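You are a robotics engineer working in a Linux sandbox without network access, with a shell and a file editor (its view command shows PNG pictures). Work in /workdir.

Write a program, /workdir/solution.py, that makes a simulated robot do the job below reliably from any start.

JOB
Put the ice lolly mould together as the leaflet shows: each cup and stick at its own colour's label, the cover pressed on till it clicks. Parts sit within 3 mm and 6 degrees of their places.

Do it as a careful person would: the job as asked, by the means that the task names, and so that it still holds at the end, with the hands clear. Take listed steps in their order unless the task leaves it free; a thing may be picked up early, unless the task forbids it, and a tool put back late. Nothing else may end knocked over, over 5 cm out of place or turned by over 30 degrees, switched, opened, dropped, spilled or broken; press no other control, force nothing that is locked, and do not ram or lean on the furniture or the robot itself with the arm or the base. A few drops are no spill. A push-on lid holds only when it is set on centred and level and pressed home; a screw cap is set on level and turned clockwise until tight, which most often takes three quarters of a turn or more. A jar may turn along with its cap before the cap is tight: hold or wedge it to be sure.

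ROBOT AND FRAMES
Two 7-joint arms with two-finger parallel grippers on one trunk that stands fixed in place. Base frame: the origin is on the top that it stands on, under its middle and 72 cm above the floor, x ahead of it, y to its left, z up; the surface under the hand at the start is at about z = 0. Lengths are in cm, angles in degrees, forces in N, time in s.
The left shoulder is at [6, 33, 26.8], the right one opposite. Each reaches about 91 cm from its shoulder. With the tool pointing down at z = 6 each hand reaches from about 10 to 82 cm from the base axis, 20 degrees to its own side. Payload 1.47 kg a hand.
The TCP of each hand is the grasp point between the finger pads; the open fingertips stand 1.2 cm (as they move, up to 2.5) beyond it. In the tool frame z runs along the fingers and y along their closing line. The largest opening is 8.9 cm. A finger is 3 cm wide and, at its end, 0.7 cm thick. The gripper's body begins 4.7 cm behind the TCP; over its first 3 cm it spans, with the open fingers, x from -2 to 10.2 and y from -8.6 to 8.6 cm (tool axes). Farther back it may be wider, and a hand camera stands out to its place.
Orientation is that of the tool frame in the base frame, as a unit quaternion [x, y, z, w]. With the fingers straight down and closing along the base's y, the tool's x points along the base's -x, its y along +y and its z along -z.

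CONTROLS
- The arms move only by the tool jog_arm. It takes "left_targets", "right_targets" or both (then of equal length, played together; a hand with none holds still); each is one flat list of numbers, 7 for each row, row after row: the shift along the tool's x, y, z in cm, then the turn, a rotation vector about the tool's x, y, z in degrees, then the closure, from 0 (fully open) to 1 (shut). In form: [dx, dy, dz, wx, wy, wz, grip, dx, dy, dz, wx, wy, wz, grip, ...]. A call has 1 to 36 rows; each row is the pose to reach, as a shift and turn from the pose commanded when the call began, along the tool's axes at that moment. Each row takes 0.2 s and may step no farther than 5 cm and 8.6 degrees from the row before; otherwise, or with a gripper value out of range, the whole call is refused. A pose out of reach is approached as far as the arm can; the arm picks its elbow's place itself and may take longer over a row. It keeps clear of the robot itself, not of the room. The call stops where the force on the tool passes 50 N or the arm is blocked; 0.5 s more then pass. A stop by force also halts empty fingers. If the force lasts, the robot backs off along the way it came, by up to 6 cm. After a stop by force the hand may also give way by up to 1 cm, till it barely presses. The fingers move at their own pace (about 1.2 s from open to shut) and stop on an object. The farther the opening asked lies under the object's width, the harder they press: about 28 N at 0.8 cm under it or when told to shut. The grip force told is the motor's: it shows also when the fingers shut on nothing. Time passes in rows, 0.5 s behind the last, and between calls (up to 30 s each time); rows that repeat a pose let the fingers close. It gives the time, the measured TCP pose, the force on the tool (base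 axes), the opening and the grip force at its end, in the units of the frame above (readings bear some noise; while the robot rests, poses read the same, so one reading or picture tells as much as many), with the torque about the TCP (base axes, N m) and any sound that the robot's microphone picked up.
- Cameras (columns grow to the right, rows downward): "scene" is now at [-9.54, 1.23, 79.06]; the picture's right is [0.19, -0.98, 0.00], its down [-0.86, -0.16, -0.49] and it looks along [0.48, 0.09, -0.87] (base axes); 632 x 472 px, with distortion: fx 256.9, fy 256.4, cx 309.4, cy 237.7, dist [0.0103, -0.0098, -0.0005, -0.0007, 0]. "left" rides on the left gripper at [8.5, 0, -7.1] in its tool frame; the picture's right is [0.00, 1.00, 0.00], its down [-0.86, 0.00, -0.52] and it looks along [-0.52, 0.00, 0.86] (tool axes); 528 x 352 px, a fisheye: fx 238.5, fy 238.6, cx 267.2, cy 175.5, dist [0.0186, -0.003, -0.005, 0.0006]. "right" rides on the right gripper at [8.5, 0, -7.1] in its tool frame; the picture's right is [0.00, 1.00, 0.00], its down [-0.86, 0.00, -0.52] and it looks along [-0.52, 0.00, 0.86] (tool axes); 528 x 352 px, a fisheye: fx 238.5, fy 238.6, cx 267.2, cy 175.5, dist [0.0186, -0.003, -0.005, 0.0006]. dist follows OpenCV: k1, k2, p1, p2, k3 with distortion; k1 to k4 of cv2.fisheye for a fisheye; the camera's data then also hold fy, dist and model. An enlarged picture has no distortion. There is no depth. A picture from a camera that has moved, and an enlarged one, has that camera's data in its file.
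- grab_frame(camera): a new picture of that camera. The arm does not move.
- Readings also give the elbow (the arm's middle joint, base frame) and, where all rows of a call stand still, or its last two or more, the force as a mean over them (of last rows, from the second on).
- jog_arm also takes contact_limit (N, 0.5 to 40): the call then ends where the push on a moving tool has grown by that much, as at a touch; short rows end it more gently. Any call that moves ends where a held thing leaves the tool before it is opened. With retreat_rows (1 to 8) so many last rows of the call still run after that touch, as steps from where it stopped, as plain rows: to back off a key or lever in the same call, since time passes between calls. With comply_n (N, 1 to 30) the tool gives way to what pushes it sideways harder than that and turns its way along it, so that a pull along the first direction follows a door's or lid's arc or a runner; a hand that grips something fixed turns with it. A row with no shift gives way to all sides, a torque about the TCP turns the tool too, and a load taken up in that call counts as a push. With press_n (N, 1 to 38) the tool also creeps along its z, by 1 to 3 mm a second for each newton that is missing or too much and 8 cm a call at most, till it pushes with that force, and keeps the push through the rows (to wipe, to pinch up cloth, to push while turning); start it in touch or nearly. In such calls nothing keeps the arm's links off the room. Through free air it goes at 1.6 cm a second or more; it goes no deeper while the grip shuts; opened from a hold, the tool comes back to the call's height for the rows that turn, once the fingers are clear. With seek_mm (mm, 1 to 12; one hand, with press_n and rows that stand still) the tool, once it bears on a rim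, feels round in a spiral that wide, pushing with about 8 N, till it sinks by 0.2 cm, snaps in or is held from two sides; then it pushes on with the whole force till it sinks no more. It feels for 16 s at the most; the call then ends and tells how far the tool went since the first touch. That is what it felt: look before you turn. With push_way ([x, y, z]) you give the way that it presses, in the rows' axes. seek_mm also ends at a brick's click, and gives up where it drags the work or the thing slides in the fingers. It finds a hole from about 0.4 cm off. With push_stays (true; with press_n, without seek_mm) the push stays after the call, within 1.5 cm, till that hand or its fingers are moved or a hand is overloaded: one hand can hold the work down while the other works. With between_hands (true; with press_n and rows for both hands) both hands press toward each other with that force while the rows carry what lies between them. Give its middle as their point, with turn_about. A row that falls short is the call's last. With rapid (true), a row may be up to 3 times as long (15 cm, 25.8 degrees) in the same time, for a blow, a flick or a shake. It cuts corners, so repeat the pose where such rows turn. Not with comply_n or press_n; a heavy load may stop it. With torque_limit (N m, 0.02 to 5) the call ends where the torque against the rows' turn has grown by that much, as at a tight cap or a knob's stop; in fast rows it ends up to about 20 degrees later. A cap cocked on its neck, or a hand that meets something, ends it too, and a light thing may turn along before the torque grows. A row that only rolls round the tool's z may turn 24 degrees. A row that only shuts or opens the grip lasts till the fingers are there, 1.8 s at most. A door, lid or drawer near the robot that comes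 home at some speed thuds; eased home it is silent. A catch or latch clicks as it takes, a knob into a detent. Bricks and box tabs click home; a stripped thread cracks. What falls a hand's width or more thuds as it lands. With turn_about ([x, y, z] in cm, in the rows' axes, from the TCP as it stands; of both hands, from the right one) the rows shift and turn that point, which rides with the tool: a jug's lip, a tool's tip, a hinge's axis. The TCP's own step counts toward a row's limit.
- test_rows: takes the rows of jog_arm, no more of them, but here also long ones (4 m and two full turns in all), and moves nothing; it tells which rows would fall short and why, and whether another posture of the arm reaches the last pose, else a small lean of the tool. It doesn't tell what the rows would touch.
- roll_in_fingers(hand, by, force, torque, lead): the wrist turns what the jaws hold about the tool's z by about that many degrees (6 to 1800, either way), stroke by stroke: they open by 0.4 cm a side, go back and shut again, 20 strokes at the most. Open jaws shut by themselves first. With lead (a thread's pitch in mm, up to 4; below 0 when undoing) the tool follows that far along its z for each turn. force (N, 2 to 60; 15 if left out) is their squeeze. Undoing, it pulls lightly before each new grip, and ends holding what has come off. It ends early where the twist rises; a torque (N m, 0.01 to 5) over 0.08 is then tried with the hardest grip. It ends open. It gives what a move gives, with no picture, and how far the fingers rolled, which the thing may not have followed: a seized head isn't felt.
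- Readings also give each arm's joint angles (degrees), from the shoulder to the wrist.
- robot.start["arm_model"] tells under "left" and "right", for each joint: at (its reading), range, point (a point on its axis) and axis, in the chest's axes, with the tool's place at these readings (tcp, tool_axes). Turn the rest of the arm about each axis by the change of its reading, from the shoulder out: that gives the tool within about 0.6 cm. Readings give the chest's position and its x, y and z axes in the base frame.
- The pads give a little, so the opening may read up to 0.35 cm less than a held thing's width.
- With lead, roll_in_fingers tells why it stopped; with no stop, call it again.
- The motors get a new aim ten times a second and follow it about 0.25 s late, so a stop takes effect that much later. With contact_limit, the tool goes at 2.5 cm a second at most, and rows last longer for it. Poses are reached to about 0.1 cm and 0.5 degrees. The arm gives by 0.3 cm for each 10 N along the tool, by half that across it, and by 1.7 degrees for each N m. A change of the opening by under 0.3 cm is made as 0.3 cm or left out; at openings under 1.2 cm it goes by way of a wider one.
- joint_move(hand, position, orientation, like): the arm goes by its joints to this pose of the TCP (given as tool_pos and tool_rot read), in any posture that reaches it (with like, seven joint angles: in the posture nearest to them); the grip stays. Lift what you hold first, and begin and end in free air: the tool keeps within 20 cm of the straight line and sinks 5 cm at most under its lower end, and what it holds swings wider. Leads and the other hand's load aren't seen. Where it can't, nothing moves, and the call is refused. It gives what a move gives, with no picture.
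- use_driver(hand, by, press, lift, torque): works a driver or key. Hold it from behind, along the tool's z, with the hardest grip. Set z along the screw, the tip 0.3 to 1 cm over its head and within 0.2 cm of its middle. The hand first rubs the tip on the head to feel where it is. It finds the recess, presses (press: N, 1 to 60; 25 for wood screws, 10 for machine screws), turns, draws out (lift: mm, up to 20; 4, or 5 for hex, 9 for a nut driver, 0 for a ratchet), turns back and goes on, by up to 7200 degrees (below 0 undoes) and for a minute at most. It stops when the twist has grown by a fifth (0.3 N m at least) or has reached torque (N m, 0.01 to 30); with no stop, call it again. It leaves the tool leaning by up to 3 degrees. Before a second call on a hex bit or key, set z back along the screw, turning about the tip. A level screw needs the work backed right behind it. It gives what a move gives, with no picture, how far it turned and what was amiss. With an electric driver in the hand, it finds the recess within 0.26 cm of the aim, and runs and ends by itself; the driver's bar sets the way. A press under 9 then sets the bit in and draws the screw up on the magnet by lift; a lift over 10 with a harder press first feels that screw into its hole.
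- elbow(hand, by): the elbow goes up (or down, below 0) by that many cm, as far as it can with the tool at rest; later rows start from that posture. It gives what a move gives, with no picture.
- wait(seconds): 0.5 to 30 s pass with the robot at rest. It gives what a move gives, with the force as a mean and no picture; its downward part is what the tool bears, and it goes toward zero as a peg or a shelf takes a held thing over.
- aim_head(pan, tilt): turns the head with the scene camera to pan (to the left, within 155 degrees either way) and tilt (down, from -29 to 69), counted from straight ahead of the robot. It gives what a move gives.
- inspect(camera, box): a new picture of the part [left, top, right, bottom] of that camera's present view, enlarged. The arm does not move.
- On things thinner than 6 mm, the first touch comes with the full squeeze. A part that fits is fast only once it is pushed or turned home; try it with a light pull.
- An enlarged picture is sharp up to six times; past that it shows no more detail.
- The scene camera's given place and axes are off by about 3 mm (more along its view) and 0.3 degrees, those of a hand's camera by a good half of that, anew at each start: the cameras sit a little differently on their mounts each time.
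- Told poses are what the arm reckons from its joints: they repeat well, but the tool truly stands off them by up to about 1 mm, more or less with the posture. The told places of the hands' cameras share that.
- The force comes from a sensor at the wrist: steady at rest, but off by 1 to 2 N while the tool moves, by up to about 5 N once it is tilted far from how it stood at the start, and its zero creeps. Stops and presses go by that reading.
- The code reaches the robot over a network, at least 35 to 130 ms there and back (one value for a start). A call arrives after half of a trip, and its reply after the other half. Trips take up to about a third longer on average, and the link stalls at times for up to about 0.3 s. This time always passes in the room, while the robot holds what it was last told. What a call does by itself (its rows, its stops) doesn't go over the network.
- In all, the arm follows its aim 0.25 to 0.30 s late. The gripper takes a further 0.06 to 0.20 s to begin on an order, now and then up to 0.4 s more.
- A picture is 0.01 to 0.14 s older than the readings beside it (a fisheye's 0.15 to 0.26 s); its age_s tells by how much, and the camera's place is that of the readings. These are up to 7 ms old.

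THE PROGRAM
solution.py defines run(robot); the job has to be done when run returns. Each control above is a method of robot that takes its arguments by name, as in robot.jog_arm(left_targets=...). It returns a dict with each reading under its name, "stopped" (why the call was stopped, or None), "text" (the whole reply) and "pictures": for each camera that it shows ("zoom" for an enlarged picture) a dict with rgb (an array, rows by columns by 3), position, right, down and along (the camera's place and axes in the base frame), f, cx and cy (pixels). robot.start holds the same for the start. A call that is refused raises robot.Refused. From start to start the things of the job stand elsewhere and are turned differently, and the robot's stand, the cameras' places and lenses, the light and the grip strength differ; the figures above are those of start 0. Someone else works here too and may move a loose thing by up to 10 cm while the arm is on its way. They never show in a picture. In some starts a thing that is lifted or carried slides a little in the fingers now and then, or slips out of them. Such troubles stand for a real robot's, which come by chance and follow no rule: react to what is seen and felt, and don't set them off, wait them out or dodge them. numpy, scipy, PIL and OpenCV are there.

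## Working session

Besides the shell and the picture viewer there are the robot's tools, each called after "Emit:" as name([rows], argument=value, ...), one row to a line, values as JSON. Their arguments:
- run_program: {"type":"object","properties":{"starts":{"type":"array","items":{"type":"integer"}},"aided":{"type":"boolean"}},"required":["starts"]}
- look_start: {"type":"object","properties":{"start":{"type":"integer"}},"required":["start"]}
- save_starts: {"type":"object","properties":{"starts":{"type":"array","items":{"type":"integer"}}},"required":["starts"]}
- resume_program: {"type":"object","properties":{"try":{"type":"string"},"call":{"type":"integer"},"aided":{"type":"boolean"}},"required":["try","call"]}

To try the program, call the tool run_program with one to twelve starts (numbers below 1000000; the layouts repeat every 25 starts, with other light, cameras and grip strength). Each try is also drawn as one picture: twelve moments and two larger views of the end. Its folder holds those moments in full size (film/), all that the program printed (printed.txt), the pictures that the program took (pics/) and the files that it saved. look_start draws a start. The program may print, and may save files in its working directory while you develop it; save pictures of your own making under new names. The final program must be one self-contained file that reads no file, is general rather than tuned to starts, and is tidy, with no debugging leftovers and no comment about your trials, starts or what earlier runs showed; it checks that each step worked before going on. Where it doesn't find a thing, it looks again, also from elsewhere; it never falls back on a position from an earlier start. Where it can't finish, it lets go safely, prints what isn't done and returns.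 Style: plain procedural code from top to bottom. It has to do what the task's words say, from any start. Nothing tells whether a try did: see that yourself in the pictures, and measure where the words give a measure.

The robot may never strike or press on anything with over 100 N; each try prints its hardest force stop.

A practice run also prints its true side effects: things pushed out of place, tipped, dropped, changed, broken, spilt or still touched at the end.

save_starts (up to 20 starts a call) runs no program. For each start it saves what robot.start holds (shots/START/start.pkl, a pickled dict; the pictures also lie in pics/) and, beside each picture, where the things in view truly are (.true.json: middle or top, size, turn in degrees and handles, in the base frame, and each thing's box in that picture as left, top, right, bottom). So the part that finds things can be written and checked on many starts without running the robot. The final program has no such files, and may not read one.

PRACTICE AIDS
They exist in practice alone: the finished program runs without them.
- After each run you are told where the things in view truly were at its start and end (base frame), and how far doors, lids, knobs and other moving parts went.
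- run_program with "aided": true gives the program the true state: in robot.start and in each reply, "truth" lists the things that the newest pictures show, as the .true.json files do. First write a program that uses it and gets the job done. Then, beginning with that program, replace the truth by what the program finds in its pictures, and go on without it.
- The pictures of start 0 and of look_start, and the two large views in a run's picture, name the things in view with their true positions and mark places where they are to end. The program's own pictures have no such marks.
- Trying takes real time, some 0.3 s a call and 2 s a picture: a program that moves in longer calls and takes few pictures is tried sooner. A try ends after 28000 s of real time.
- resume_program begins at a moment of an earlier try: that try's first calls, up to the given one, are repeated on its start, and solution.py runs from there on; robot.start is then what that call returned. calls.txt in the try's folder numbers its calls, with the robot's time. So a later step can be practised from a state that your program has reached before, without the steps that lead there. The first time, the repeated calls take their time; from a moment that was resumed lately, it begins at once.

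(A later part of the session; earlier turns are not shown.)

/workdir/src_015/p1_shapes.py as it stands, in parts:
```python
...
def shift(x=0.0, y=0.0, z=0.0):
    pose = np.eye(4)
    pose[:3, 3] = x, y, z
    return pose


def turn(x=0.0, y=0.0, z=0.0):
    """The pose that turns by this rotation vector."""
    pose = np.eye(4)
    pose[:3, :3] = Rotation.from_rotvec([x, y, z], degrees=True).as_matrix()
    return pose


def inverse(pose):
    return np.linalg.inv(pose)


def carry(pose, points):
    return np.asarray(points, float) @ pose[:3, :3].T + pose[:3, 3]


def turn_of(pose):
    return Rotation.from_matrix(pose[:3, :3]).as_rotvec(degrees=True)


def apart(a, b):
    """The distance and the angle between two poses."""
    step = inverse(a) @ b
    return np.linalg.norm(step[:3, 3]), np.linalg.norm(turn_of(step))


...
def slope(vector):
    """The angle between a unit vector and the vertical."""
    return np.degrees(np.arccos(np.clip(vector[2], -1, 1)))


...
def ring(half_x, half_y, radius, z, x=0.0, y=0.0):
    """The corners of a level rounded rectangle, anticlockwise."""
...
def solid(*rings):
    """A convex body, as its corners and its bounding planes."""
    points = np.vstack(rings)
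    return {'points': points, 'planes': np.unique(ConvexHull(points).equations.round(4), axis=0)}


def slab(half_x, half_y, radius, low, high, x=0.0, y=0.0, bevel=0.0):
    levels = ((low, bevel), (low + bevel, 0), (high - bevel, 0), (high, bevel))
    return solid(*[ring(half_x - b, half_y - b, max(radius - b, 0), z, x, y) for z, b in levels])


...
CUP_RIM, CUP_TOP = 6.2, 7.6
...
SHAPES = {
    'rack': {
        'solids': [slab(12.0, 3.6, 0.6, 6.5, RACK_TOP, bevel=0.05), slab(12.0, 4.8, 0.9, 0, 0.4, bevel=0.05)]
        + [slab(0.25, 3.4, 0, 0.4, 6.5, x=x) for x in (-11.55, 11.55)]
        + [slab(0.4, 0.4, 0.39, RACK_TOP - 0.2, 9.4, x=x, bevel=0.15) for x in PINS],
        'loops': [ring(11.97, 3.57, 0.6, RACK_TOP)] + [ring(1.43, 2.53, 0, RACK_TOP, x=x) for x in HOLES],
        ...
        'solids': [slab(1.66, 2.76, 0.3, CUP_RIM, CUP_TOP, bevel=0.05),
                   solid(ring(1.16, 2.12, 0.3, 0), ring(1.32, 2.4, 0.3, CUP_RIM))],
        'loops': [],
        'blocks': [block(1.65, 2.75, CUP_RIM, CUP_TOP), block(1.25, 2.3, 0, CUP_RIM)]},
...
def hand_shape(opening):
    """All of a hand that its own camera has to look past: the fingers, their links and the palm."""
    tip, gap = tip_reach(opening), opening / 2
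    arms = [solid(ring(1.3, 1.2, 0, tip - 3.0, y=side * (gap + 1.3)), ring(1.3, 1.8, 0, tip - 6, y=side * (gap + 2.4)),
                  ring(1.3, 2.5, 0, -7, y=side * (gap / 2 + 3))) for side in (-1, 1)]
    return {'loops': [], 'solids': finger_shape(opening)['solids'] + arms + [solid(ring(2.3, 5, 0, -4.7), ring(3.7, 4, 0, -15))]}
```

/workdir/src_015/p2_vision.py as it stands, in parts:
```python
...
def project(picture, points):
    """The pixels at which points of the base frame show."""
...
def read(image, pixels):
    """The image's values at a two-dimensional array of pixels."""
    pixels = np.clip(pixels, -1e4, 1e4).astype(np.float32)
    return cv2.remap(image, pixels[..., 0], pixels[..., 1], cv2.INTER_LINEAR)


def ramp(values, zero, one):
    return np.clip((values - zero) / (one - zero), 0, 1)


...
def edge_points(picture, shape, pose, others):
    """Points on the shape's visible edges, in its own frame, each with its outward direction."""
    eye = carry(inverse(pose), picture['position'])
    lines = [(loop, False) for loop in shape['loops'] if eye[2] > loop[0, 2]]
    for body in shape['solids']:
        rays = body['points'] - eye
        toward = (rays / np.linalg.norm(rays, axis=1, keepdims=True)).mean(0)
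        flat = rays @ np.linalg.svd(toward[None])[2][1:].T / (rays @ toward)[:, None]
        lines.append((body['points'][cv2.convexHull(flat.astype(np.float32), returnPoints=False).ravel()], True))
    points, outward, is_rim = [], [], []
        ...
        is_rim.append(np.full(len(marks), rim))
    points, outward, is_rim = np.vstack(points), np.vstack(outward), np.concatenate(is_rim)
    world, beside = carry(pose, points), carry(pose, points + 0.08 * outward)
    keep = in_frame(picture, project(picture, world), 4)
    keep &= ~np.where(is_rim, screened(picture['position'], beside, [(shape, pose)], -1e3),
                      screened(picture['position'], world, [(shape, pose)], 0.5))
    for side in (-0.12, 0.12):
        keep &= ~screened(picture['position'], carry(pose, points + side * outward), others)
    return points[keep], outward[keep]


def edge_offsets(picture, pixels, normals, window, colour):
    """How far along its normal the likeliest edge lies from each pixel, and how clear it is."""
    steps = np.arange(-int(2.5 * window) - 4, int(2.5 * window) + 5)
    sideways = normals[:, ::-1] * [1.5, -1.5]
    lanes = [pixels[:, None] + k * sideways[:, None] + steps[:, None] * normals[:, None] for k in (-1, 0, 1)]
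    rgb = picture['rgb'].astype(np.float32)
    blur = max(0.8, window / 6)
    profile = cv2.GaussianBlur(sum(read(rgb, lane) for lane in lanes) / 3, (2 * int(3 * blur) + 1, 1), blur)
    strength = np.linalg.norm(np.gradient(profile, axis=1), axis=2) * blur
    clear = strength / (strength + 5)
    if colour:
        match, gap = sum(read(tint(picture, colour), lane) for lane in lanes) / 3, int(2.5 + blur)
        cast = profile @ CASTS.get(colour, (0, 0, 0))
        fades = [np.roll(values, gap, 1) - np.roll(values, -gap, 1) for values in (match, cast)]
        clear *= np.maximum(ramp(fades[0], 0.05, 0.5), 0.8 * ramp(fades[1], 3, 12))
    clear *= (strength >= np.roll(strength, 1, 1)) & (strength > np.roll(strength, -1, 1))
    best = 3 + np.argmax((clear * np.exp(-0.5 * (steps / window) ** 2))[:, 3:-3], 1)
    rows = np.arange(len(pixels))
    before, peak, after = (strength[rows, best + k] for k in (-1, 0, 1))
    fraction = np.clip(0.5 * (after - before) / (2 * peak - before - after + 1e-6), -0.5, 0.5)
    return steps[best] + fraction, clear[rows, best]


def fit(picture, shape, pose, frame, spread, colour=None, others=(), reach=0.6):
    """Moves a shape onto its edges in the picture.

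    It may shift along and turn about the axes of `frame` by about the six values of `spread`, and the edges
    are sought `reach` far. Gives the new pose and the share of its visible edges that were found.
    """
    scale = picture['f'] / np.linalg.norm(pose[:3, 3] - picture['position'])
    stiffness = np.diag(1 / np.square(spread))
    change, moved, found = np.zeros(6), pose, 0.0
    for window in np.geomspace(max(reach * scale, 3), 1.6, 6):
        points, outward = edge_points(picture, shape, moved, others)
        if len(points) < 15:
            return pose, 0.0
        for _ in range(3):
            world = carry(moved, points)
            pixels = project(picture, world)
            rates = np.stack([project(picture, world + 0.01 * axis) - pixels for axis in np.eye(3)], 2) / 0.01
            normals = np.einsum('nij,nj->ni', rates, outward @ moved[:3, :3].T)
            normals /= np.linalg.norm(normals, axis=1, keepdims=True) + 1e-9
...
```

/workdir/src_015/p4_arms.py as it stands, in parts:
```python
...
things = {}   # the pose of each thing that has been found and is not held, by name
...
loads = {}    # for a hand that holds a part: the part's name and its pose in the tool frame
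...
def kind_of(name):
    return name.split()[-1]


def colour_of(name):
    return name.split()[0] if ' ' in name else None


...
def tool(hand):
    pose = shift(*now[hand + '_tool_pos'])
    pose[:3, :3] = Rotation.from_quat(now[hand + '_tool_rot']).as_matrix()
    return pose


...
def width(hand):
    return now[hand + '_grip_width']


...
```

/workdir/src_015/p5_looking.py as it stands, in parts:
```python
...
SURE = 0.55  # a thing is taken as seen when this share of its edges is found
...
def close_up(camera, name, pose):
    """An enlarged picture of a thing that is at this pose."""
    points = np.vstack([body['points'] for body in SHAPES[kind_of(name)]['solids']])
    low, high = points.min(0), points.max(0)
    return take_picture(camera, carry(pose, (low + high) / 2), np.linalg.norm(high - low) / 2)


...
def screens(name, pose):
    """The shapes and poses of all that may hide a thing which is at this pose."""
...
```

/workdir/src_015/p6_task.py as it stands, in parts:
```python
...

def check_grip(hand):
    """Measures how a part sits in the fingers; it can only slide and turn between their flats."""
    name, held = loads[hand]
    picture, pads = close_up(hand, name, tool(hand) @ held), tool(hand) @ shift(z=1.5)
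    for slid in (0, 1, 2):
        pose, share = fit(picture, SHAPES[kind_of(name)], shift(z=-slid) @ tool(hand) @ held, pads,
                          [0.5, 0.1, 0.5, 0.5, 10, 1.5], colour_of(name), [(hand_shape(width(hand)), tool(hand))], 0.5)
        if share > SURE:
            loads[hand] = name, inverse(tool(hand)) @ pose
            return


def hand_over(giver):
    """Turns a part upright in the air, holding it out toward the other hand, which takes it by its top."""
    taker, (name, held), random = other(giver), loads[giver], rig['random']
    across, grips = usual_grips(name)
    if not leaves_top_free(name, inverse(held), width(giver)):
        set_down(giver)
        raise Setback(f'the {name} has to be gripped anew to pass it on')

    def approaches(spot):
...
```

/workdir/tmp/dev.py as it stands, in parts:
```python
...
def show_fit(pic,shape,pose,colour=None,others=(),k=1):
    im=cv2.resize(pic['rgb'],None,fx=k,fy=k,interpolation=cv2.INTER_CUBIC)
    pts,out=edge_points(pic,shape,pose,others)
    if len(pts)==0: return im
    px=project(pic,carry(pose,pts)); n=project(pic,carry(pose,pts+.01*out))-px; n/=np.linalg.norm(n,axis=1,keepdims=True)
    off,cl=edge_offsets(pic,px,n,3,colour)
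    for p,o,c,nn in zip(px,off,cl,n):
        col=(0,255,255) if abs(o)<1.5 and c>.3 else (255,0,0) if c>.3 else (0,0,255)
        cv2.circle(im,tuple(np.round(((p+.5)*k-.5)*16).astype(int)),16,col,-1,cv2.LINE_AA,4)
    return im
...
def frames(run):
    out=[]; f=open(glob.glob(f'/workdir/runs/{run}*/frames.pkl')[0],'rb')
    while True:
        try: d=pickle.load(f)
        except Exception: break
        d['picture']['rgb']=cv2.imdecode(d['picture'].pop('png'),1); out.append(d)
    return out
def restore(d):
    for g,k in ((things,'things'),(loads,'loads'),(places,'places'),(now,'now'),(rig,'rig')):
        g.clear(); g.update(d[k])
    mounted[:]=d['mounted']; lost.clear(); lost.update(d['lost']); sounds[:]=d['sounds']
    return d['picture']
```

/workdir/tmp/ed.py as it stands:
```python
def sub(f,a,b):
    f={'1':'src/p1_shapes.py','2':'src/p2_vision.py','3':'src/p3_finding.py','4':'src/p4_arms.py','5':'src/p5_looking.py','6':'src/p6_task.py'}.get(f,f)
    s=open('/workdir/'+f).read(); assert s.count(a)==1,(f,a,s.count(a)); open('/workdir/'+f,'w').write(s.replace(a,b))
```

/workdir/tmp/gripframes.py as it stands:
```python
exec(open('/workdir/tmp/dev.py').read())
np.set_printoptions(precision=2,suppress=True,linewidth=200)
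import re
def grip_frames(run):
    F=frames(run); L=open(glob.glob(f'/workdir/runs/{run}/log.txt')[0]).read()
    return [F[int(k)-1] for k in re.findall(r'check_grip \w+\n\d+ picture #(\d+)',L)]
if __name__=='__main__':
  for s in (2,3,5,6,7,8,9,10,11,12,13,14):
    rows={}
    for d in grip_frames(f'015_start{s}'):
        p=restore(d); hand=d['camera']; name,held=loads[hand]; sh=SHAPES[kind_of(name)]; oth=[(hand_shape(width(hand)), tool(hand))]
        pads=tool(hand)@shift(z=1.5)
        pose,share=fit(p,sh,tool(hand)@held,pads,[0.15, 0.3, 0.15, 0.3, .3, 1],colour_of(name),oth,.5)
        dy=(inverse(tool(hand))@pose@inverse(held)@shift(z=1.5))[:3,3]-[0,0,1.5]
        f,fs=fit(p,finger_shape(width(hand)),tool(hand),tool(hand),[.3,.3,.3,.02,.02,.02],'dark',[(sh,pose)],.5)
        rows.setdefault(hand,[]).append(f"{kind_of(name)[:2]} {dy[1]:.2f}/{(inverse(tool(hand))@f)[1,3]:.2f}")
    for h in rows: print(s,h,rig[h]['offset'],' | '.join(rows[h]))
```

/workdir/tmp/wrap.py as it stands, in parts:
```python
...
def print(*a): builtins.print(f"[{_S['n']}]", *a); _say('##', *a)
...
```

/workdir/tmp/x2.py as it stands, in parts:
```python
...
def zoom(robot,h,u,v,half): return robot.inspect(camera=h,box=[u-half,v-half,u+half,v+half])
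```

```bash
cd /workdir && cat > tmp/e1.py <<'E'
exec(open('/workdir/tmp/ed.py').read())
sub('2','''    """Points on the shape's visible edges, in its own frame, each with its outward direction."""''',
'''    """Points on the shape's visible edges in its own frame, their outward directions, and which are on its outline."""''')
sub('2',"    return points[keep], outward[keep]","    return points[keep], outward[keep], is_rim[keep]")
sub('2','''def edge_offsets(picture, pixels, normals, window, colour):
    """How far along its normal the likeliest edge lies from each pixel, and how clear it is."""''',
'''def edge_offsets(picture, pixels, normals, window, colour, is_rim):
    """How far along its normal the likeliest edge lies from each pixel, and how clear it is.

    On the outline, the colour has to fade outward.
    """''')
sub('2',"        clear *= np.maximum(ramp(fades[0], 0.05, 0.5), 0.8 * ramp(fades[1], 3, 12))",
"        clear[is_rim] *= np.maximum(ramp(fades[0], 0.05, 0.5), 0.8 * ramp(fades[1], 3, 12))[is_rim]")
sub('2',"        points, outward = edge_points(","        points, outward, is_rim = edge_points(")
sub('2',"edge_offsets(picture, pixels, normals, window, colour)\n","edge_offsets(picture, pixels, normals, window, colour, is_rim)\n")
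sub('tmp/dev.py',"pts,out=edge_points","pts,out,rim=edge_points")
sub('tmp/dev.py',"edge_offsets(pic,px,n,3,colour)","edge_offsets(pic,px,n,3,colour,rim)")
E
python tmp/e1.py; cat > tmp/t2.py <<'E'
__name__='x'
exec(open('/workdir/tmp/gripframes.py').read())
from scipy.optimize import minimize
# shape residuals of the cup by edge class, over grip zooms and pick zooms
cases=[]
for s in (2,3,6,8,10,11,12,14):
    F=frames(f'015_start{s}')
    for d in grip_frames(f'015_start{s}'):
        p=restore(d); hand=d['camera']; name,held=loads[hand]
        if kind_of(name)=='cup': cases.append((p,name,tool(hand)@held,tool(hand)@shift(z=1.5),[(hand_shape(width(hand)), tool(hand))]))
    L=open(f'/workdir/runs/015_start{s}/log.txt').read()
    for k,name in re.findall(r'picture #(\d+) \w+ zoom.*\n +refit (\w+ cup)',L):
        d=F[int(k)-1]; p=restore(d); cases.append((p,name,things[name],things[name]@shift(z=7),screens(name,things[name])))
print(len(cases))
def cup(v):
    hx,hy,rim,top,bx,by,ux,uy,ix,iy,ir=v
    return {'solids':[slab(hx,hy,.3,rim,top,bevel=.05),solid(ring(bx,by,.3,0),ring(ux,uy,.3,rim))],'loops':[ring(ix,iy,ir,top)]}
v=np.array([1.66,2.76,6.2,7.6,1.16,2.12,1.32,2.4,1.1,2.2,.25])
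def resid(p,sh,pose,col,oth):
    pts,out,rim=edge_points(p,sh,pose,oth)
    px=project(p,carry(pose,pts)); n=project(p,carry(pose,pts+.01*out))-px; sc=np.linalg.norm(n,axis=1)/.01; n/=np.linalg.norm(n,axis=1,keepdims=True)
    off,cl=edge_offsets(p,px,n,5,col,rim); return pts,out,rim,off/sc,cl
for it in range(3):
    sh=cup(v); R={}; S=[]
    for p,name,pose,fr,oth in cases:
        pose,share=fit(p,sh,pose,fr,[.3,.3,.3,.3,2,1.5],colour_of(name),oth,.4); S.append(share)
        pts,out,rim,off,cl=resid(p,sh,pose,colour_of(name),oth)
        for q,o,r,f,c in zip(pts,out,rim,off,cl):
            if c<.3: continue
            z='foot' if q[2]<.05 else 'body' if q[2]<v[2]-.05 else 'rimlow' if q[2]<v[2]+.1 else 'top' if q[2]>v[3]-.1 else 'rimside'
            ax='x' if abs(o[1])<.3 else 'y' if abs(o[0])<.3 and abs(o[1])>.7 else 'c'
            R.setdefault(('loop' if not r else z,ax),[]).append(f)
    print(v,np.percentile(S,[0,10,50]))
    for k in sorted(R): print('  ',k,len(R[k]),np.percentile(R[k],[25,50,75]).round(3))
    v[8]+=np.median(R['loop','x']); v[9]+=np.median(R['loop','y'])
E
python tmp/t2.py | tail -38
```

```text
   ('rimside', 'y') 145 [0.01 0.01 0.02]
   ('top', 'c') 194 [-0.01 -0.01 -0.  ]
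   ('top', 'x') 2903 [-0.01 -0.01 -0.  ]
   ('top', 'y') 1947 [-0.  0.  0.]
[1.66 2.76 6.2  7.6  1.16 2.12 1.32 2.4  1.1  2.21 0.25] [0.7  0.9  0.96]
   ('body', 'c') 2172 [-0.01 -0.    0.01]
   ('body', 'y') 540 [-0.01 -0.    0.01]
   ('foot', 'c') 134 [-0.02 -0.    0.  ]
   ('foot', 'x') 1652 [-0.01 -0.01 -0.  ]
   ('foot', 'y') 13 [-0.05 -0.04 -0.02]
   ('loop', 'c') 258 [-0.04 -0.02 -0.01]
   ('loop', 'x') 4851 [-0. -0.  0.]
   ('loop', 'y') 1605 [-0.    0.    0.01]
   ('rimlow', 'c') 202 [0.   0.02 0.03]
   ('rimlow', 'x') 532 [0.03 0.03 0.04]
   ('rimlow', 'y') 42 [0.01 0.01 0.02]
   ('rimside', 'c') 732 [-0.    0.01  0.01]
   ('rimside', 'y') 145 [0.01 0.01 0.03]
   ('top', 'c') 194 [-0.01 -0.01 -0.  ]
   ('top', 'x') 2904 [-0.01 -0.   -0.  ]
   ('top', 'y') 1952 [-0.    0.    0.01]
[1.66 2.76 6.2  7.6  1.16 2.12 1.32 2.4  1.1  2.21 0.25] [0.7  0.9  0.96]
   ('body', 'c') 2170 [-0.01 -0.    0.01]
   ('body', 'y') 540 [-0.01 -0.    0.01]
   ('foot', 'c') 134 [-0.02 -0.    0.  ]
   ('foot', 'x') 1653 [-0.01 -0.   -0.  ]
   ('foot', 'y') 13 [-0.05 -0.04 -0.02]
   ('loop', 'c') 255 [-0.03 -0.02 -0.01]
   ('loop', 'x') 4851 [-0. -0.  0.]
   ('loop', 'y') 1608 [-0.  0.  0.]
   ('rimlow', 'c') 207 [0.01 0.02 0.03]
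   ('rimlow', 'x') 529 [0.03 0.03 0.04]
   ('rimlow', 'y') 42 [0.01 0.01 0.02]
   ('rimside', 'c') 730 [-0.    0.01  0.01]
   ('rimside', 'y') 145 [0.01 0.01 0.03]
   ('top', 'c') 195 [-0.01 -0.01 -0.  ]
   ('top', 'x') 2904 [-0.01 -0.   -0.  ]
   ('top', 'y') 1956 [-0.    0.    0.01]
```

```bash
cd /workdir && cat > tmp/e1.py <<'E'
exec(open('/workdir/tmp/ed.py').read())
sub('1','''ring(1.32, 2.4, 0.3, CUP_RIM))],
        'loops': [],''','''ring(1.32, 2.4, 0.3, CUP_RIM))],
        'loops': [ring(1.1, 2.2, 0.3, CUP_TOP)],''')
s=open('/workdir/src/p6_task.py').read()
a=s.index('def check_grip'); b=s.index('def hand_over')
s=s[:a]+'''def check_grip(hand, camera):
    """Measures how a part sits in the fingers, between whose flats it may have slid and turned."""
    name, held = loads[hand]
    picture, pads = close_up(camera, name, tool(hand) @ held), tool(hand) @ shift(z=1.5)
    hands = [(hand_shape(width(side)), tool(side)) for side in {hand, camera}]

    def fit_from(pose, *stages):
        for slack, reach in stages:
            pose, share = fit(picture, SHAPES[kind_of(name)], pose, pads,
                              [0.1 * slack, 0.3, 0.1 * slack, 0.5, slack, 1.5], colour_of(name), hands, reach)
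        return share, pose

    share, pose = fit_from(tool(hand) @ held, (0.5, 0.5), (2.5, 0.25))
    if share < 0.85:
        starts = [shift(z=-slid) @ pads @ turn(y=tilt) @ inverse(pads) @ pose
                  for slid in (0, 0.7, 1.5) for tilt in (0, -6, 6, -15, 15)]
        share, pose = max([(share + 0.06, pose)] + [fit_from(start, (6, 0.6), (2.5, 0.25)) for start in starts],
                          key=lambda result: result[0])
    if share < SURE:
        return False
    loads[hand] = name, inverse(tool(hand)) @ pose
    return True


'''+s[b:]
open('/workdir/src/p6_task.py','w').write(s)
E
python tmp/e1.py; cat > tmp/t2.py <<'E'
__name__='x'
exec(open('/workdir/tmp/gripframes.py').read())
rng=np.random.default_rng(1); R={}
for run in [f'015_start{s}' for s in (2,3,5,6,7,8,9,10,11,12,13,14)][int(sys.argv[1])::2]:
    for d in grip_frames(run):
        p=restore(d); hand=d['camera']; name,held=loads[hand]; close_up=lambda *a:p
        t0=time.time(); ok=check_grip(hand,hand); ref=tool(hand)@loads[hand][1]; dt=time.time()-t0
        tt=[t for t in d['now']['truth'] if kind_of(name) in t['name'] and (colour_of(name) or '') in t['name']][0]
        step=inverse(tool(hand)@held)@ref
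        if not ok or abs(slope(ref[:3,2])-tt['tilt'])>1.2: print(run,d['n'],name,ok,'tilt',round(slope(ref[:3,2]),1),'true',tt['tilt'],step[:3,3],turn_of(step))
        for k in range(2):
            pads=tool(hand)@shift(z=1.5); sl,ti=[(rng.uniform(0,.5),rng.uniform(-4,4)),(rng.uniform(0,1.5),rng.uniform(-15,15))][k]
            loads[hand]=name,inverse(tool(hand))@shift(z=sl)@pads@turn(y=ti)@inverse(pads)@ref
            ok=check_grip(hand,hand); new=tool(hand)@loads[hand][1]
            R.setdefault((kind_of(name),k),[]).append((*apart(new,ref),ok,dt))
for k in sorted(R):
    a=np.array(R[k]); print(k,len(a),'ok',a[:,2].mean(),'foot',np.percentile(a[:,0],[50,75,90,100]),'ang',np.percentile(a[:,1],[50,75,90,100]),'t',a[:,3].mean())
E
export OMP_NUM_THREADS=1 OPENBLAS_NUM_THREADS=1; python tmp/t2.py 0 > tmp/o0.txt & python tmp/t2.py 1 > tmp/o1.txt; wait; cat tmp/o0.txt tmp/o1.txt
```

```text
('cover', 0) 13 ok 1.0 foot [0.   0.01 0.01 0.01] ang [0.05 0.06 0.08 0.1 ] t 0.12665040676410383
('cover', 1) 13 ok 1.0 foot [0. 0. 0. 0.] ang [0.07 0.12 0.19 0.22] t 0.12665040676410383
('cup', 0) 25 ok 1.0 foot [0.01 0.01 0.02 0.06] ang [0.07 0.16 0.19 0.52] t 0.21514674186706542
('cup', 1) 25 ok 1.0 foot [0.01 0.01 0.01 0.04] ang [0.08 0.16 0.2  0.26] t 0.21514674186706542
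('stick', 0) 24 ok 1.0 foot [0.01 0.01 0.03 0.13] ang [0.1  0.17 0.36 0.45] t 0.13872859875361124
('stick', 1) 24 ok 1.0 foot [0.01 0.09 0.75 0.98] ang [0.12 0.38 7.49 9.74] t 0.13872859875361124
('cover', 0) 6 ok 1.0 foot [0.   0.01 0.01 0.01] ang [0.05 0.06 0.07 0.07] t 0.12477421760559082
('cover', 1) 6 ok 1.0 foot [0.   0.   0.01 0.01] ang [0.05 0.07 0.11 0.15] t 0.12477421760559082
('cup', 0) 24 ok 1.0 foot [0.   0.01 0.01 0.03] ang [0.07 0.12 0.17 0.33] t 0.16622459888458252
('cup', 1) 24 ok 1.0 foot [0.01 0.01 0.02 0.03] ang [0.07 0.12 0.17 0.23] t 0.16622459888458252
('stick', 0) 25 ok 1.0 foot [0.01 0.01 0.02 0.07] ang [0.08 0.11 0.14 0.2 ] t 0.12997395515441895
('stick', 1) 25 ok 1.0 foot [0.01 0.02 0.73 0.97] ang [0.08 0.23 5.84 9.64] t 0.12997395515441895
```

```bash
cd /workdir && wc -l src/* && cat build.sh
```

```text
  174 src/p1_shapes.py
  179 src/p2_vision.py
  128 src/p3_finding.py
  347 src/p4_arms.py
  203 src/p5_looking.py
  377 src/p6_task.py
 1408 total
#!/bin/sh
# build.sh [dev-wrapper ...] : concatenates the sources into solution.py
cd /workdir
{ first=1; for f in src/p[0-9]*.py "$@"; do [ $first = 1 ] || echo; first=0; cat $f; done; } > solution.py
python -c "import ast;ast.parse(open('solution.py').read())" && wc -l solution.py
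```

```bash
cd /workdir && cat src/p6_task.py
```

```text
# ---------------------------------------------------------------- handling the parts

# How each kind of part may be held by its top: a cost, the width that the fingers close on, and the point between them.
TOP_GRIPS = {'cup': ((0, 5.5, shift(z=7.5)), (8, 3.3, shift(z=7.5) @ turn(z=90))),
             'cover': ((0, 5.6, shift(z=1.8)), (3, 5.6, shift(x=-3, z=1.8)), (3, 5.6, shift(x=3, z=1.8))),
             'stick': ((0, 1.0, shift(z=7.2) @ turn(z=90)), (8, 2.2, shift(z=7.2)))}
# How it may be held when it lies: a cost, its widths along its own x and y, and the point between the fingers.
SIDE_GRIPS = {'cup': ((0, (2.45, 4.45), (0, 0, 2.4)), (8, (3.3, 5.5), (0, 0, 6.9))),
              'cover': ((0, (5.6, 5.6), (6, 0, 1.5)), (0, (5.6, 5.6), (-6, 0, 1.5))),
              'stick': ((0, (0.3, 1.3), (0, 0, 2.5)), (8, (1.0, 2.2), (0, 0, 7.2)))}
# Where there is no room beside it, the fingers close along its z: on this width, at this height, and this deep.
END_GRIPS = {'cup': (7.6, 3.8, 2.0), 'stick': (0.4, 5.4, 0.75)}
# The height of a part's foot while it is carried, and just before it goes into its place.
CARRY, HOVER = 14.5, {'cup': 9.0, 'cover': 10.6, 'stick': 10.0}
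PLAY, TOUCH, PATIENCE = 2.0, 3.0, 11


def leaning(point, across, spare=1.0):
    """Grips round a point, upright or leaning and either way round, that reach at most `spare` below it; with costs."""
    grips = []
    for cost, lean, aside in ((0, 0, 0), (4, -20, 0), (7, 15, 0), (12, 45, 1)):
        depth = min((spare - (1.3 - aside) * abs(np.sin(np.radians(lean)))) / np.cos(np.radians(lean)), 1.3)
        if depth > 0.5 or not lean:
            grips += [(cost, point @ turn(z=flip) @ DOWN @ turn(y=lean) @ shift(aside, 0, depth - tip_reach(across)))
                      for flip in (0, 180)]
    return grips


def usual_grips(name):
    _, across, point = TOP_GRIPS[kind_of(name)][0]
    return across, [grip for _, grip in leaning(point, across)[:2]]


def grips_for(name):
    """The ways to pick a part up as it now rests, as (cost, width, grips with their own costs)."""
    pose, kind = things[name], kind_of(name)
    if is_upright(pose):
        return [(cost, across, leaning(point, across)) for cost, across, point in TOP_GRIPS[kind]]
    axis, options = int(abs(pose[2, 1]) < 0.5), []
    for cost, widths, point in SIDE_GRIPS[kind]:
        point = shift(*carry(pose, point)) @ turn(z=heading(pose[:3, axis]) + 90)
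        options.append((cost, widths[axis], leaning(inverse(pose) @ point, widths[axis], point[2, 3] - 0.3)))
    if kind in END_GRIPS:
        across, height, depth = END_GRIPS[kind]
        upward = min((turn(z=yaw) @ turn(y=90) for yaw in range(0, 360, 90)), key=lambda way: slope((pose @ way)[:3, 2]))
        top = max(SHAPES[kind]['solids'][0]['points'] @ upward[:3, 2])
        options.append((30, across, leaning(shift(z=height) @ upward @ shift(z=top) @ turn(z=90), across, depth)))
    return options


def leaves_top_free(name, grip, across):
    """Whether the other hand could take a part by its top while it is held in this grip."""
    top_width, top_grips = usual_grips(name)
    giver, taker = hand_spheres(across + PLAY), hand_spheres(top_width + PLAY)
    return any((cdist(carry(grip, giver[:, :3]), carry(top, taker[:, :3])) - giver[:, 3:] - taker[:, 3]).min() > 0.6
               for top in top_grips)


def is_upright(pose):
    return slope(pose[:3, 2]) < 35


def placing_ways(name, grip):
    """Ways that show the rack from beside it and then lead a part, held in this grip, into its place."""
    ways = []
    for flip, side in itertools.product((0, 180), (-9, 9)):
        seat = things['rack'] @ places[name] @ turn(z=flip)
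        over = shift(z=CARRY - seat[2, 3]) @ seat @ grip
        beside = things['rack'] @ shift(z=CARRY) @ turn(z=flip) @ grip @ shift(y=side)
        ways.append(line(shift(z=over[2, 3] - beside[2, 3]) @ beside, over, 3)[:-1] + line(over, seat @ grip, 3))
    return ways


def picking_plans(name):
    """For each hand and width of grip: the least cost, the hand, the width, the grips, their ways and their costs."""
    plans = []
    for cost, across, grips in grips_for(name):
        for hand in HANDS:
            if plans and min(plan[0] for plan in plans) < cost + 4:
                continue
            extra = cost + np.array([lean_cost for lean_cost, _ in grips], float)
            if is_upright(things[name]):
                placing = [best_way(hand, placing_ways(name, grip), across + PLAY, (name, inverse(grip)), name, [])[0]
                           for _, grip in grips[::2]]
                extra += np.minimum(np.repeat(placing, 2), 60 if kind_of(name) == 'stick' else 20)
            else:
                extra += [0 if leaves_top_free(name, grip, across) else 20 for _, grip in grips]
            ways = [line(shift(z=CARRY - 1) @ things[name] @ grip, things[name] @ grip) for _, grip in grips]
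            costs = rate_ways(hand, ways, across + PLAY, None, name, [])[0] + extra
            plans.append((costs.min(), hand, across, [grip for _, grip in grips], ways, extra))
    return sorted(plans, key=lambda plan: plan[0])


def close_on(hand, name, grip, across):
    """Shuts the fingers on a part, and makes sure that they hold it."""
    set_opening(hand, across - 1.0)
    if not is_holding(hand, across) or width(hand) > across + 0.4:
        found = width(hand)
        set_opening(hand, max(across, found) + PLAY)
        raise Setback(f'the fingers closed to {found} cm on the {name}')
    rig[hand]['holding'] = width(hand)
    loads[hand] = name, inverse(grip)


def let_go(hand):
    name, held = loads.pop(hand)
    things[name] = tool(hand) @ held
    set_opening(hand, width(hand) + PLAY)


def pick_up(name):
    for _, hand, across, grips, ways, extra in picking_plans(name):
        best = start_way(hand, ways, across + PLAY, name, extra)
        if best is not None:
            break
    else:
        lost.add(name)
        raise Setback(f'neither hand can get at the {name}')
    grip = grips[best]
    set_opening(hand, across + PLAY)
    picture = take_picture(hand)
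    stayed = sight(picture, name)
    look_round(picture, name)
    goal = things[name] @ grip
    if not stayed or not is_free(hand, goal, name):
        raise Setback(f'the {name} or a thing near it has been moved')
    slide(hand, shift(z=max(LOOSE_TOP + 3 - goal[2, 3], 4)) @ goal)
    measure(close_up(hand, name, things[name]), name)
    goal = things[name] @ grip
    slide(hand, shift(z=tool(hand)[2, 3] - goal[2, 3]) @ goal)
    slide(hand, goal, 0.5, contact_limit=TOUCH)
    if apart(tool(hand), goal)[0] > 0.4:
        raise Setback(f'the fingers met something on their way to the {name}')
    close_on(hand, name, grip, across)
    del things[name]
    rise(hand, CARRY)


def check_grip(hand, camera):
    """Measures how a part sits in the fingers, between whose flats it may have slid and turned."""
    name, held = loads[hand]
    picture, pads = close_up(camera, name, tool(hand) @ held), tool(hand) @ shift(z=1.5)
    hands = [(hand_shape(width(side)), tool(side)) for side in {hand, camera}]

    def fit_from(pose, *stages):
        for slack, reach in stages:
            pose, share = fit(picture, SHAPES[kind_of(name)], pose, pads,
                              [0.1 * slack, 0.3, 0.1 * slack, 0.5, slack, 1.5], colour_of(name), hands, reach)
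        return share, pose

    share, pose = fit_from(tool(hand) @ held, (0.5, 0.5), (2.5, 0.25))
    if share < 0.85:
        starts = [shift(z=-slid) @ pads @ turn(y=tilt) @ inverse(pads) @ pose
                  for slid in (0, 0.7, 1.5) for tilt in (0, -6, 6, -15, 15)]
        share, pose = max([(share + 0.06, pose)] + [fit_from(start, (6, 0.6), (2.5, 0.25)) for start in starts],
                          key=lambda result: result[0])
    if share < SURE:
        return False
    loads[hand] = name, inverse(tool(hand)) @ pose
    return True


def hand_over(giver):
    """Turns a part upright in the air, holding it out toward the other hand, which takes it by its top."""
    taker, (name, held), random = other(giver), loads[giver], rig['random']
    across, grips = usual_grips(name)
    if not leaves_top_free(name, inverse(held), width(giver)):
        set_down(giver)
        raise Setback(f'the {name} has to be gripped anew to pass it on')

    def approaches(spot):
        return [line(spot @ grip @ shift(z=-7), spot @ grip, 3) for grip in grips]

    spots = [shift(*random.uniform([24, -15, 22], [42, 15, 30])) @ turn(z=random.uniform(0, 360))
             @ turn(y=random.uniform(-45, 45)) for _ in range(240)]
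    spots = sorted(spots, key=lambda spot: (spot @ inverse(held))[1, 2] * rig[giver]['point'][0, 1])[:80]
    offers = [line(spot @ inverse(held), spot @ inverse(held) @ shift(z=-6), 2) for spot in spots]
    giving, postures = rate_ways(giver, offers, width(giver), loads[giver], None, [], 10)
    taking = rate_ways(taker, sum(map(approaches, spots), []), across + PLAY, None, None, [], 10)[0]
    costs = {k: giving[k] + best_way(taker, approaches(spots[k]), across + PLAY, mate=postures[k, :1])[0]
             for k in np.argsort(giving + taking.reshape(-1, 2).min(1))[:12]}
    best = min(costs, key=costs.get)
    if not np.isfinite(costs[best]):
        set_down(giver)
        raise Setback(f'the {name} has to be gripped anew to pass it on')
    park(taker, postures[best])
    travel(giver, postures[best, 0])
    set_opening(taker, across + PLAY)
    best = start_way(taker, approaches(tool(giver) @ held), across + PLAY)
    if best is None:
        raise Setback(f'the {taker} hand cannot get at the {name}')
    pose = tool(giver) @ held
    picture, hands = take_picture(taker, carry(pose, [0, 0, 5]), 8), [(hand_shape(width(h)), tool(h)) for h in HANDS]
    for reach in (1.2, 0.4):
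        pose, share = fit(picture, SHAPES[kind_of(name)], pose, tool(giver) @ shift(z=1.5), [0.7, 0.2, 0.7, 1, 10, 2],
                          colour_of(name), hands, reach)
    if share < SURE:
        raise Setback(f'the {taker} hand does not see the {name}')
    loads[giver], goal = (name, inverse(tool(giver)) @ pose), pose @ grips[best]
    slide(taker, goal @ shift(z=-4))
    slide(taker, goal, 0.5, contact_limit=TOUCH)
    if apart(tool(taker), goal)[0] > 0.6:
        slide(taker, tool(taker) @ shift(z=-6))
        raise Setback(f'the {taker} hand was stopped on its way to the {name}')
    close_on(taker, name, grips[best], across)
    del loads[giver]
    set_opening(giver, width(giver) + PLAY)
    slide(giver, tool(giver) @ shift(z=-6))


def put_in(hand):
    """Takes the held part to its place and lowers it till it bears on something."""
    name, held = loads[hand]
    kind, ways = kind_of(name), placing_ways(name, inverse(held))
    best = start_way(hand, ways, width(hand) + PLAY)
    if best is None:
        set_down(hand)
        raise Setback(f'the {name} has to be gripped anew to reach its place')
    seat = ways[best][-1] @ held
    check_grip(hand)
    if not sight(take_picture(hand), 'rack'):
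        raise Setback('the rack has been moved')

    def tool_at(height):
        goal = nearest_way_round(things['rack'] @ places[name], seat)
        return shift(z=height - goal[2, 3]) @ goal @ inverse(loads[hand][1])

    if kind == 'cover':
        measure(close_up(hand, 'rack', things['rack']), 'rack')
    slide(hand, tool_at(CARRY))
    slide(hand, tool_at(HOVER[kind]), 0.5, contact_limit=TOUCH)
    if kind != 'cover':
        measure(take_picture(hand, carry(seat, [0, 0, 7]), 9), 'rack')
        slide(hand, tool_at(HOVER[kind]))
    slide(hand, tool_at(seat[2, 3] - 0.2), 0.3, contact_limit=TOUCH)
    lacking = (tool(hand) @ loads[hand][1])[2, 3] - seat[2, 3]
    if lacking > 1.2:
        raise Setback(f'the {name} stopped {lacking:.1f} cm short of its place')
    let_go(hand)
    rise(hand, CARRY)
    return hand


def set_down(hand):
    """Sets the held part on a free patch of the table, where both hands reach it."""
    name, held = loads[hand]
    rise(hand, CARRY)
    centres, _, link = spheres(hand, joints(hand)[None], width(hand), loads[hand])
    drop = centres[0, link == 7, 2].min()
    lengths = {'leaflet': 24, 'rack': 12, 'cover': 12, 'wood stand': 10}
    taken = [carry(pose, np.linspace([-1, 0, 0], [1, 0, 0], 9) * lengths.get(part, 0)) for part, pose in things.items()]
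    taken = np.vstack(taken + [(0, 0, 0), (12, 0, 0), (12, 33, 0), (12, -33, 0)])
    spots = carry(rig['table'], [(x, y, 0) for x in range(-62, -15, 4) for y in range(14, 107, 4)])
    merits = np.minimum(cdist(spots, taken).min(1), 18) - np.linalg.norm(spots - [33, 0, 0], axis=1) / 6
    middle = (tool(hand) @ held)[:3, 3] * [1, 1, 0]
    goals = [shift(*spot) @ turn(z=yaw) @ shift(*-middle) @ tool(hand)
             for spot in spots[np.argsort(-merits)[:3]] for yaw in (0, 90, 180, 270)]
    start_way(hand, [line(goal, shift(z=1 - drop) @ goal, 3) for goal in goals], width(hand) + PLAY)
    slide(hand, shift(z=-drop - 1) @ tool(hand), 0.5, contact_limit=TOUCH)
    let_go(hand)
    lost.add(name)
    rise(hand)


def look_at_place(name):
    """Brings a hand over a part's place; gives that hand."""
    over = things['rack'] @ places[name] @ shift(z=CARRY - 4)
    hand = go_and_look([over @ grip for grip in usual_grips(name)[1]], HANDS)
    if not hand:
        raise Setback(f'no hand gets over the place of the {name}')
    return hand


def press_cover(hand):
    """Presses on the middle of the cover with the shut fingers, harder and harder, till it clicks."""
    set_opening(hand, 0)
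    top = nearest_way_round(things['rack'] @ shift(z=RACK_TOP + COVER_TOP + tip_reach(0)) @ DOWN, tool(hand))
    slide(hand, shift(z=3) @ top)
    slide(hand, shift(z=-0.3) @ top, 0.3, contact_limit=TOUCH)
    if abs(tool(hand)[2, 3] - top[2, 3] - 0.3) < 1.0:
        for _ in range(10):
            if has_clicked() or slide(hand, shift(z=-0.25) @ rig[hand]['aim'])['stopped']:
                break
    rise(hand, CARRY)


def has_clicked():
    return any('snap' in sound or 'click' in sound for sound in sounds)


def check_place(picture, name):
    """Measures whether a part sits in its place."""
    rack, share = refit(picture, 'rack', things['rack'], 0.5)
    if share < SURE:
        lost.update(('rack', name))
        raise Setback('the rack has been moved')
    note('rack', rack)
    seat = rack @ places[name]
    pose, share = fit(picture, shape_of(name, seat), seat, seat @ shift(z=6 * (name != 'cover')),
                      [0.3, 0.3, 0.3, 3, 3, 5], colour_of(name), screens(name, seat), 0.6)
    distance, angle = apart(pose @ shift(z=4.5), seat @ shift(z=4.5))
    if share < 0.45 or distance > 0.4 or angle > 6:
        things[name] = pose
        lost.update([name] * (share < 0.45))
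        raise Setback(f'the {name} does not sit in its place')


def is_about_in_place(name):
    seat = things['rack'] @ places[name]
    distance, angle = apart(nearest_way_round(things[name], seat) @ shift(z=4.5), seat @ shift(z=4.5))
    return distance < 0.9 and angle < 10


def mount(name):
    """One attempt to bring a part to its place, from whatever state an earlier attempt has left."""
    for needed in ['rack'] + [name] * (not loads):
        if needed in lost or needed not in things:
            survey(needed)
    if not loads and is_about_in_place(name):
        hand = look_at_place(name)
    else:
        if not loads:
            pick_up(name)
        for hand, (_, held) in list(loads.items()):
            if not is_upright(DOWN @ held):
                hand_over(hand)
        hand = put_in(*loads)
    if name == 'cover' and not has_clicked():
        press_cover(hand)
        if not has_clicked():
            raise Setback('the cover has not clicked')
    check_place(take_picture(hand, carry(things['rack'] @ places[name], [0, 0, 5]), 13), name)
    mounted.append(name)
    note('rack', things['rack'])


def persist(step, *arguments):
    """Tries a step again after a setback, with the hands lifted clear."""
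    for rig['setbacks'] in itertools.count():
        try:
            return step(*arguments)
        except Setback as setback:
            if rig['setbacks'] >= PATIENCE:
                raise
            print(f'Trying again: {setback}.')
        for hand in HANDS:
            with contextlib.suppress(Setback):
                rise(hand, CARRY)


def get_bearings():
    if 'rack' in lost or not lost:
        survey('rack')
    find_places()


def run(robot):
    now.update(robot.start)
    rig.update(robot=robot, random=np.random.default_rng(0), lenses=dict(robot.start['pictures']))
    for hand in HANDS:
        rig[hand] = model_arm(hand)
        rig[hand].update(aim=tool(hand), closure=0.0, offset=calibrate(hand))
    overview = dict(rig['lenses']['scene'])
    rig['table'] = find_table(overview)
    things['leaflet'] = locate(overview, 'leaflet')[0]
    try:
        persist(get_bearings)
        for name in PARTS:
            persist(mount, name)
    except Setback as setback:
        print(f'Giving up: {setback}. Not in place:', ', '.join(name for name in PARTS if name not in mounted))
    for hand in HANDS:
        with contextlib.suppress(Setback):
            if hand in loads:
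                set_down(hand)
            park(hand)
```

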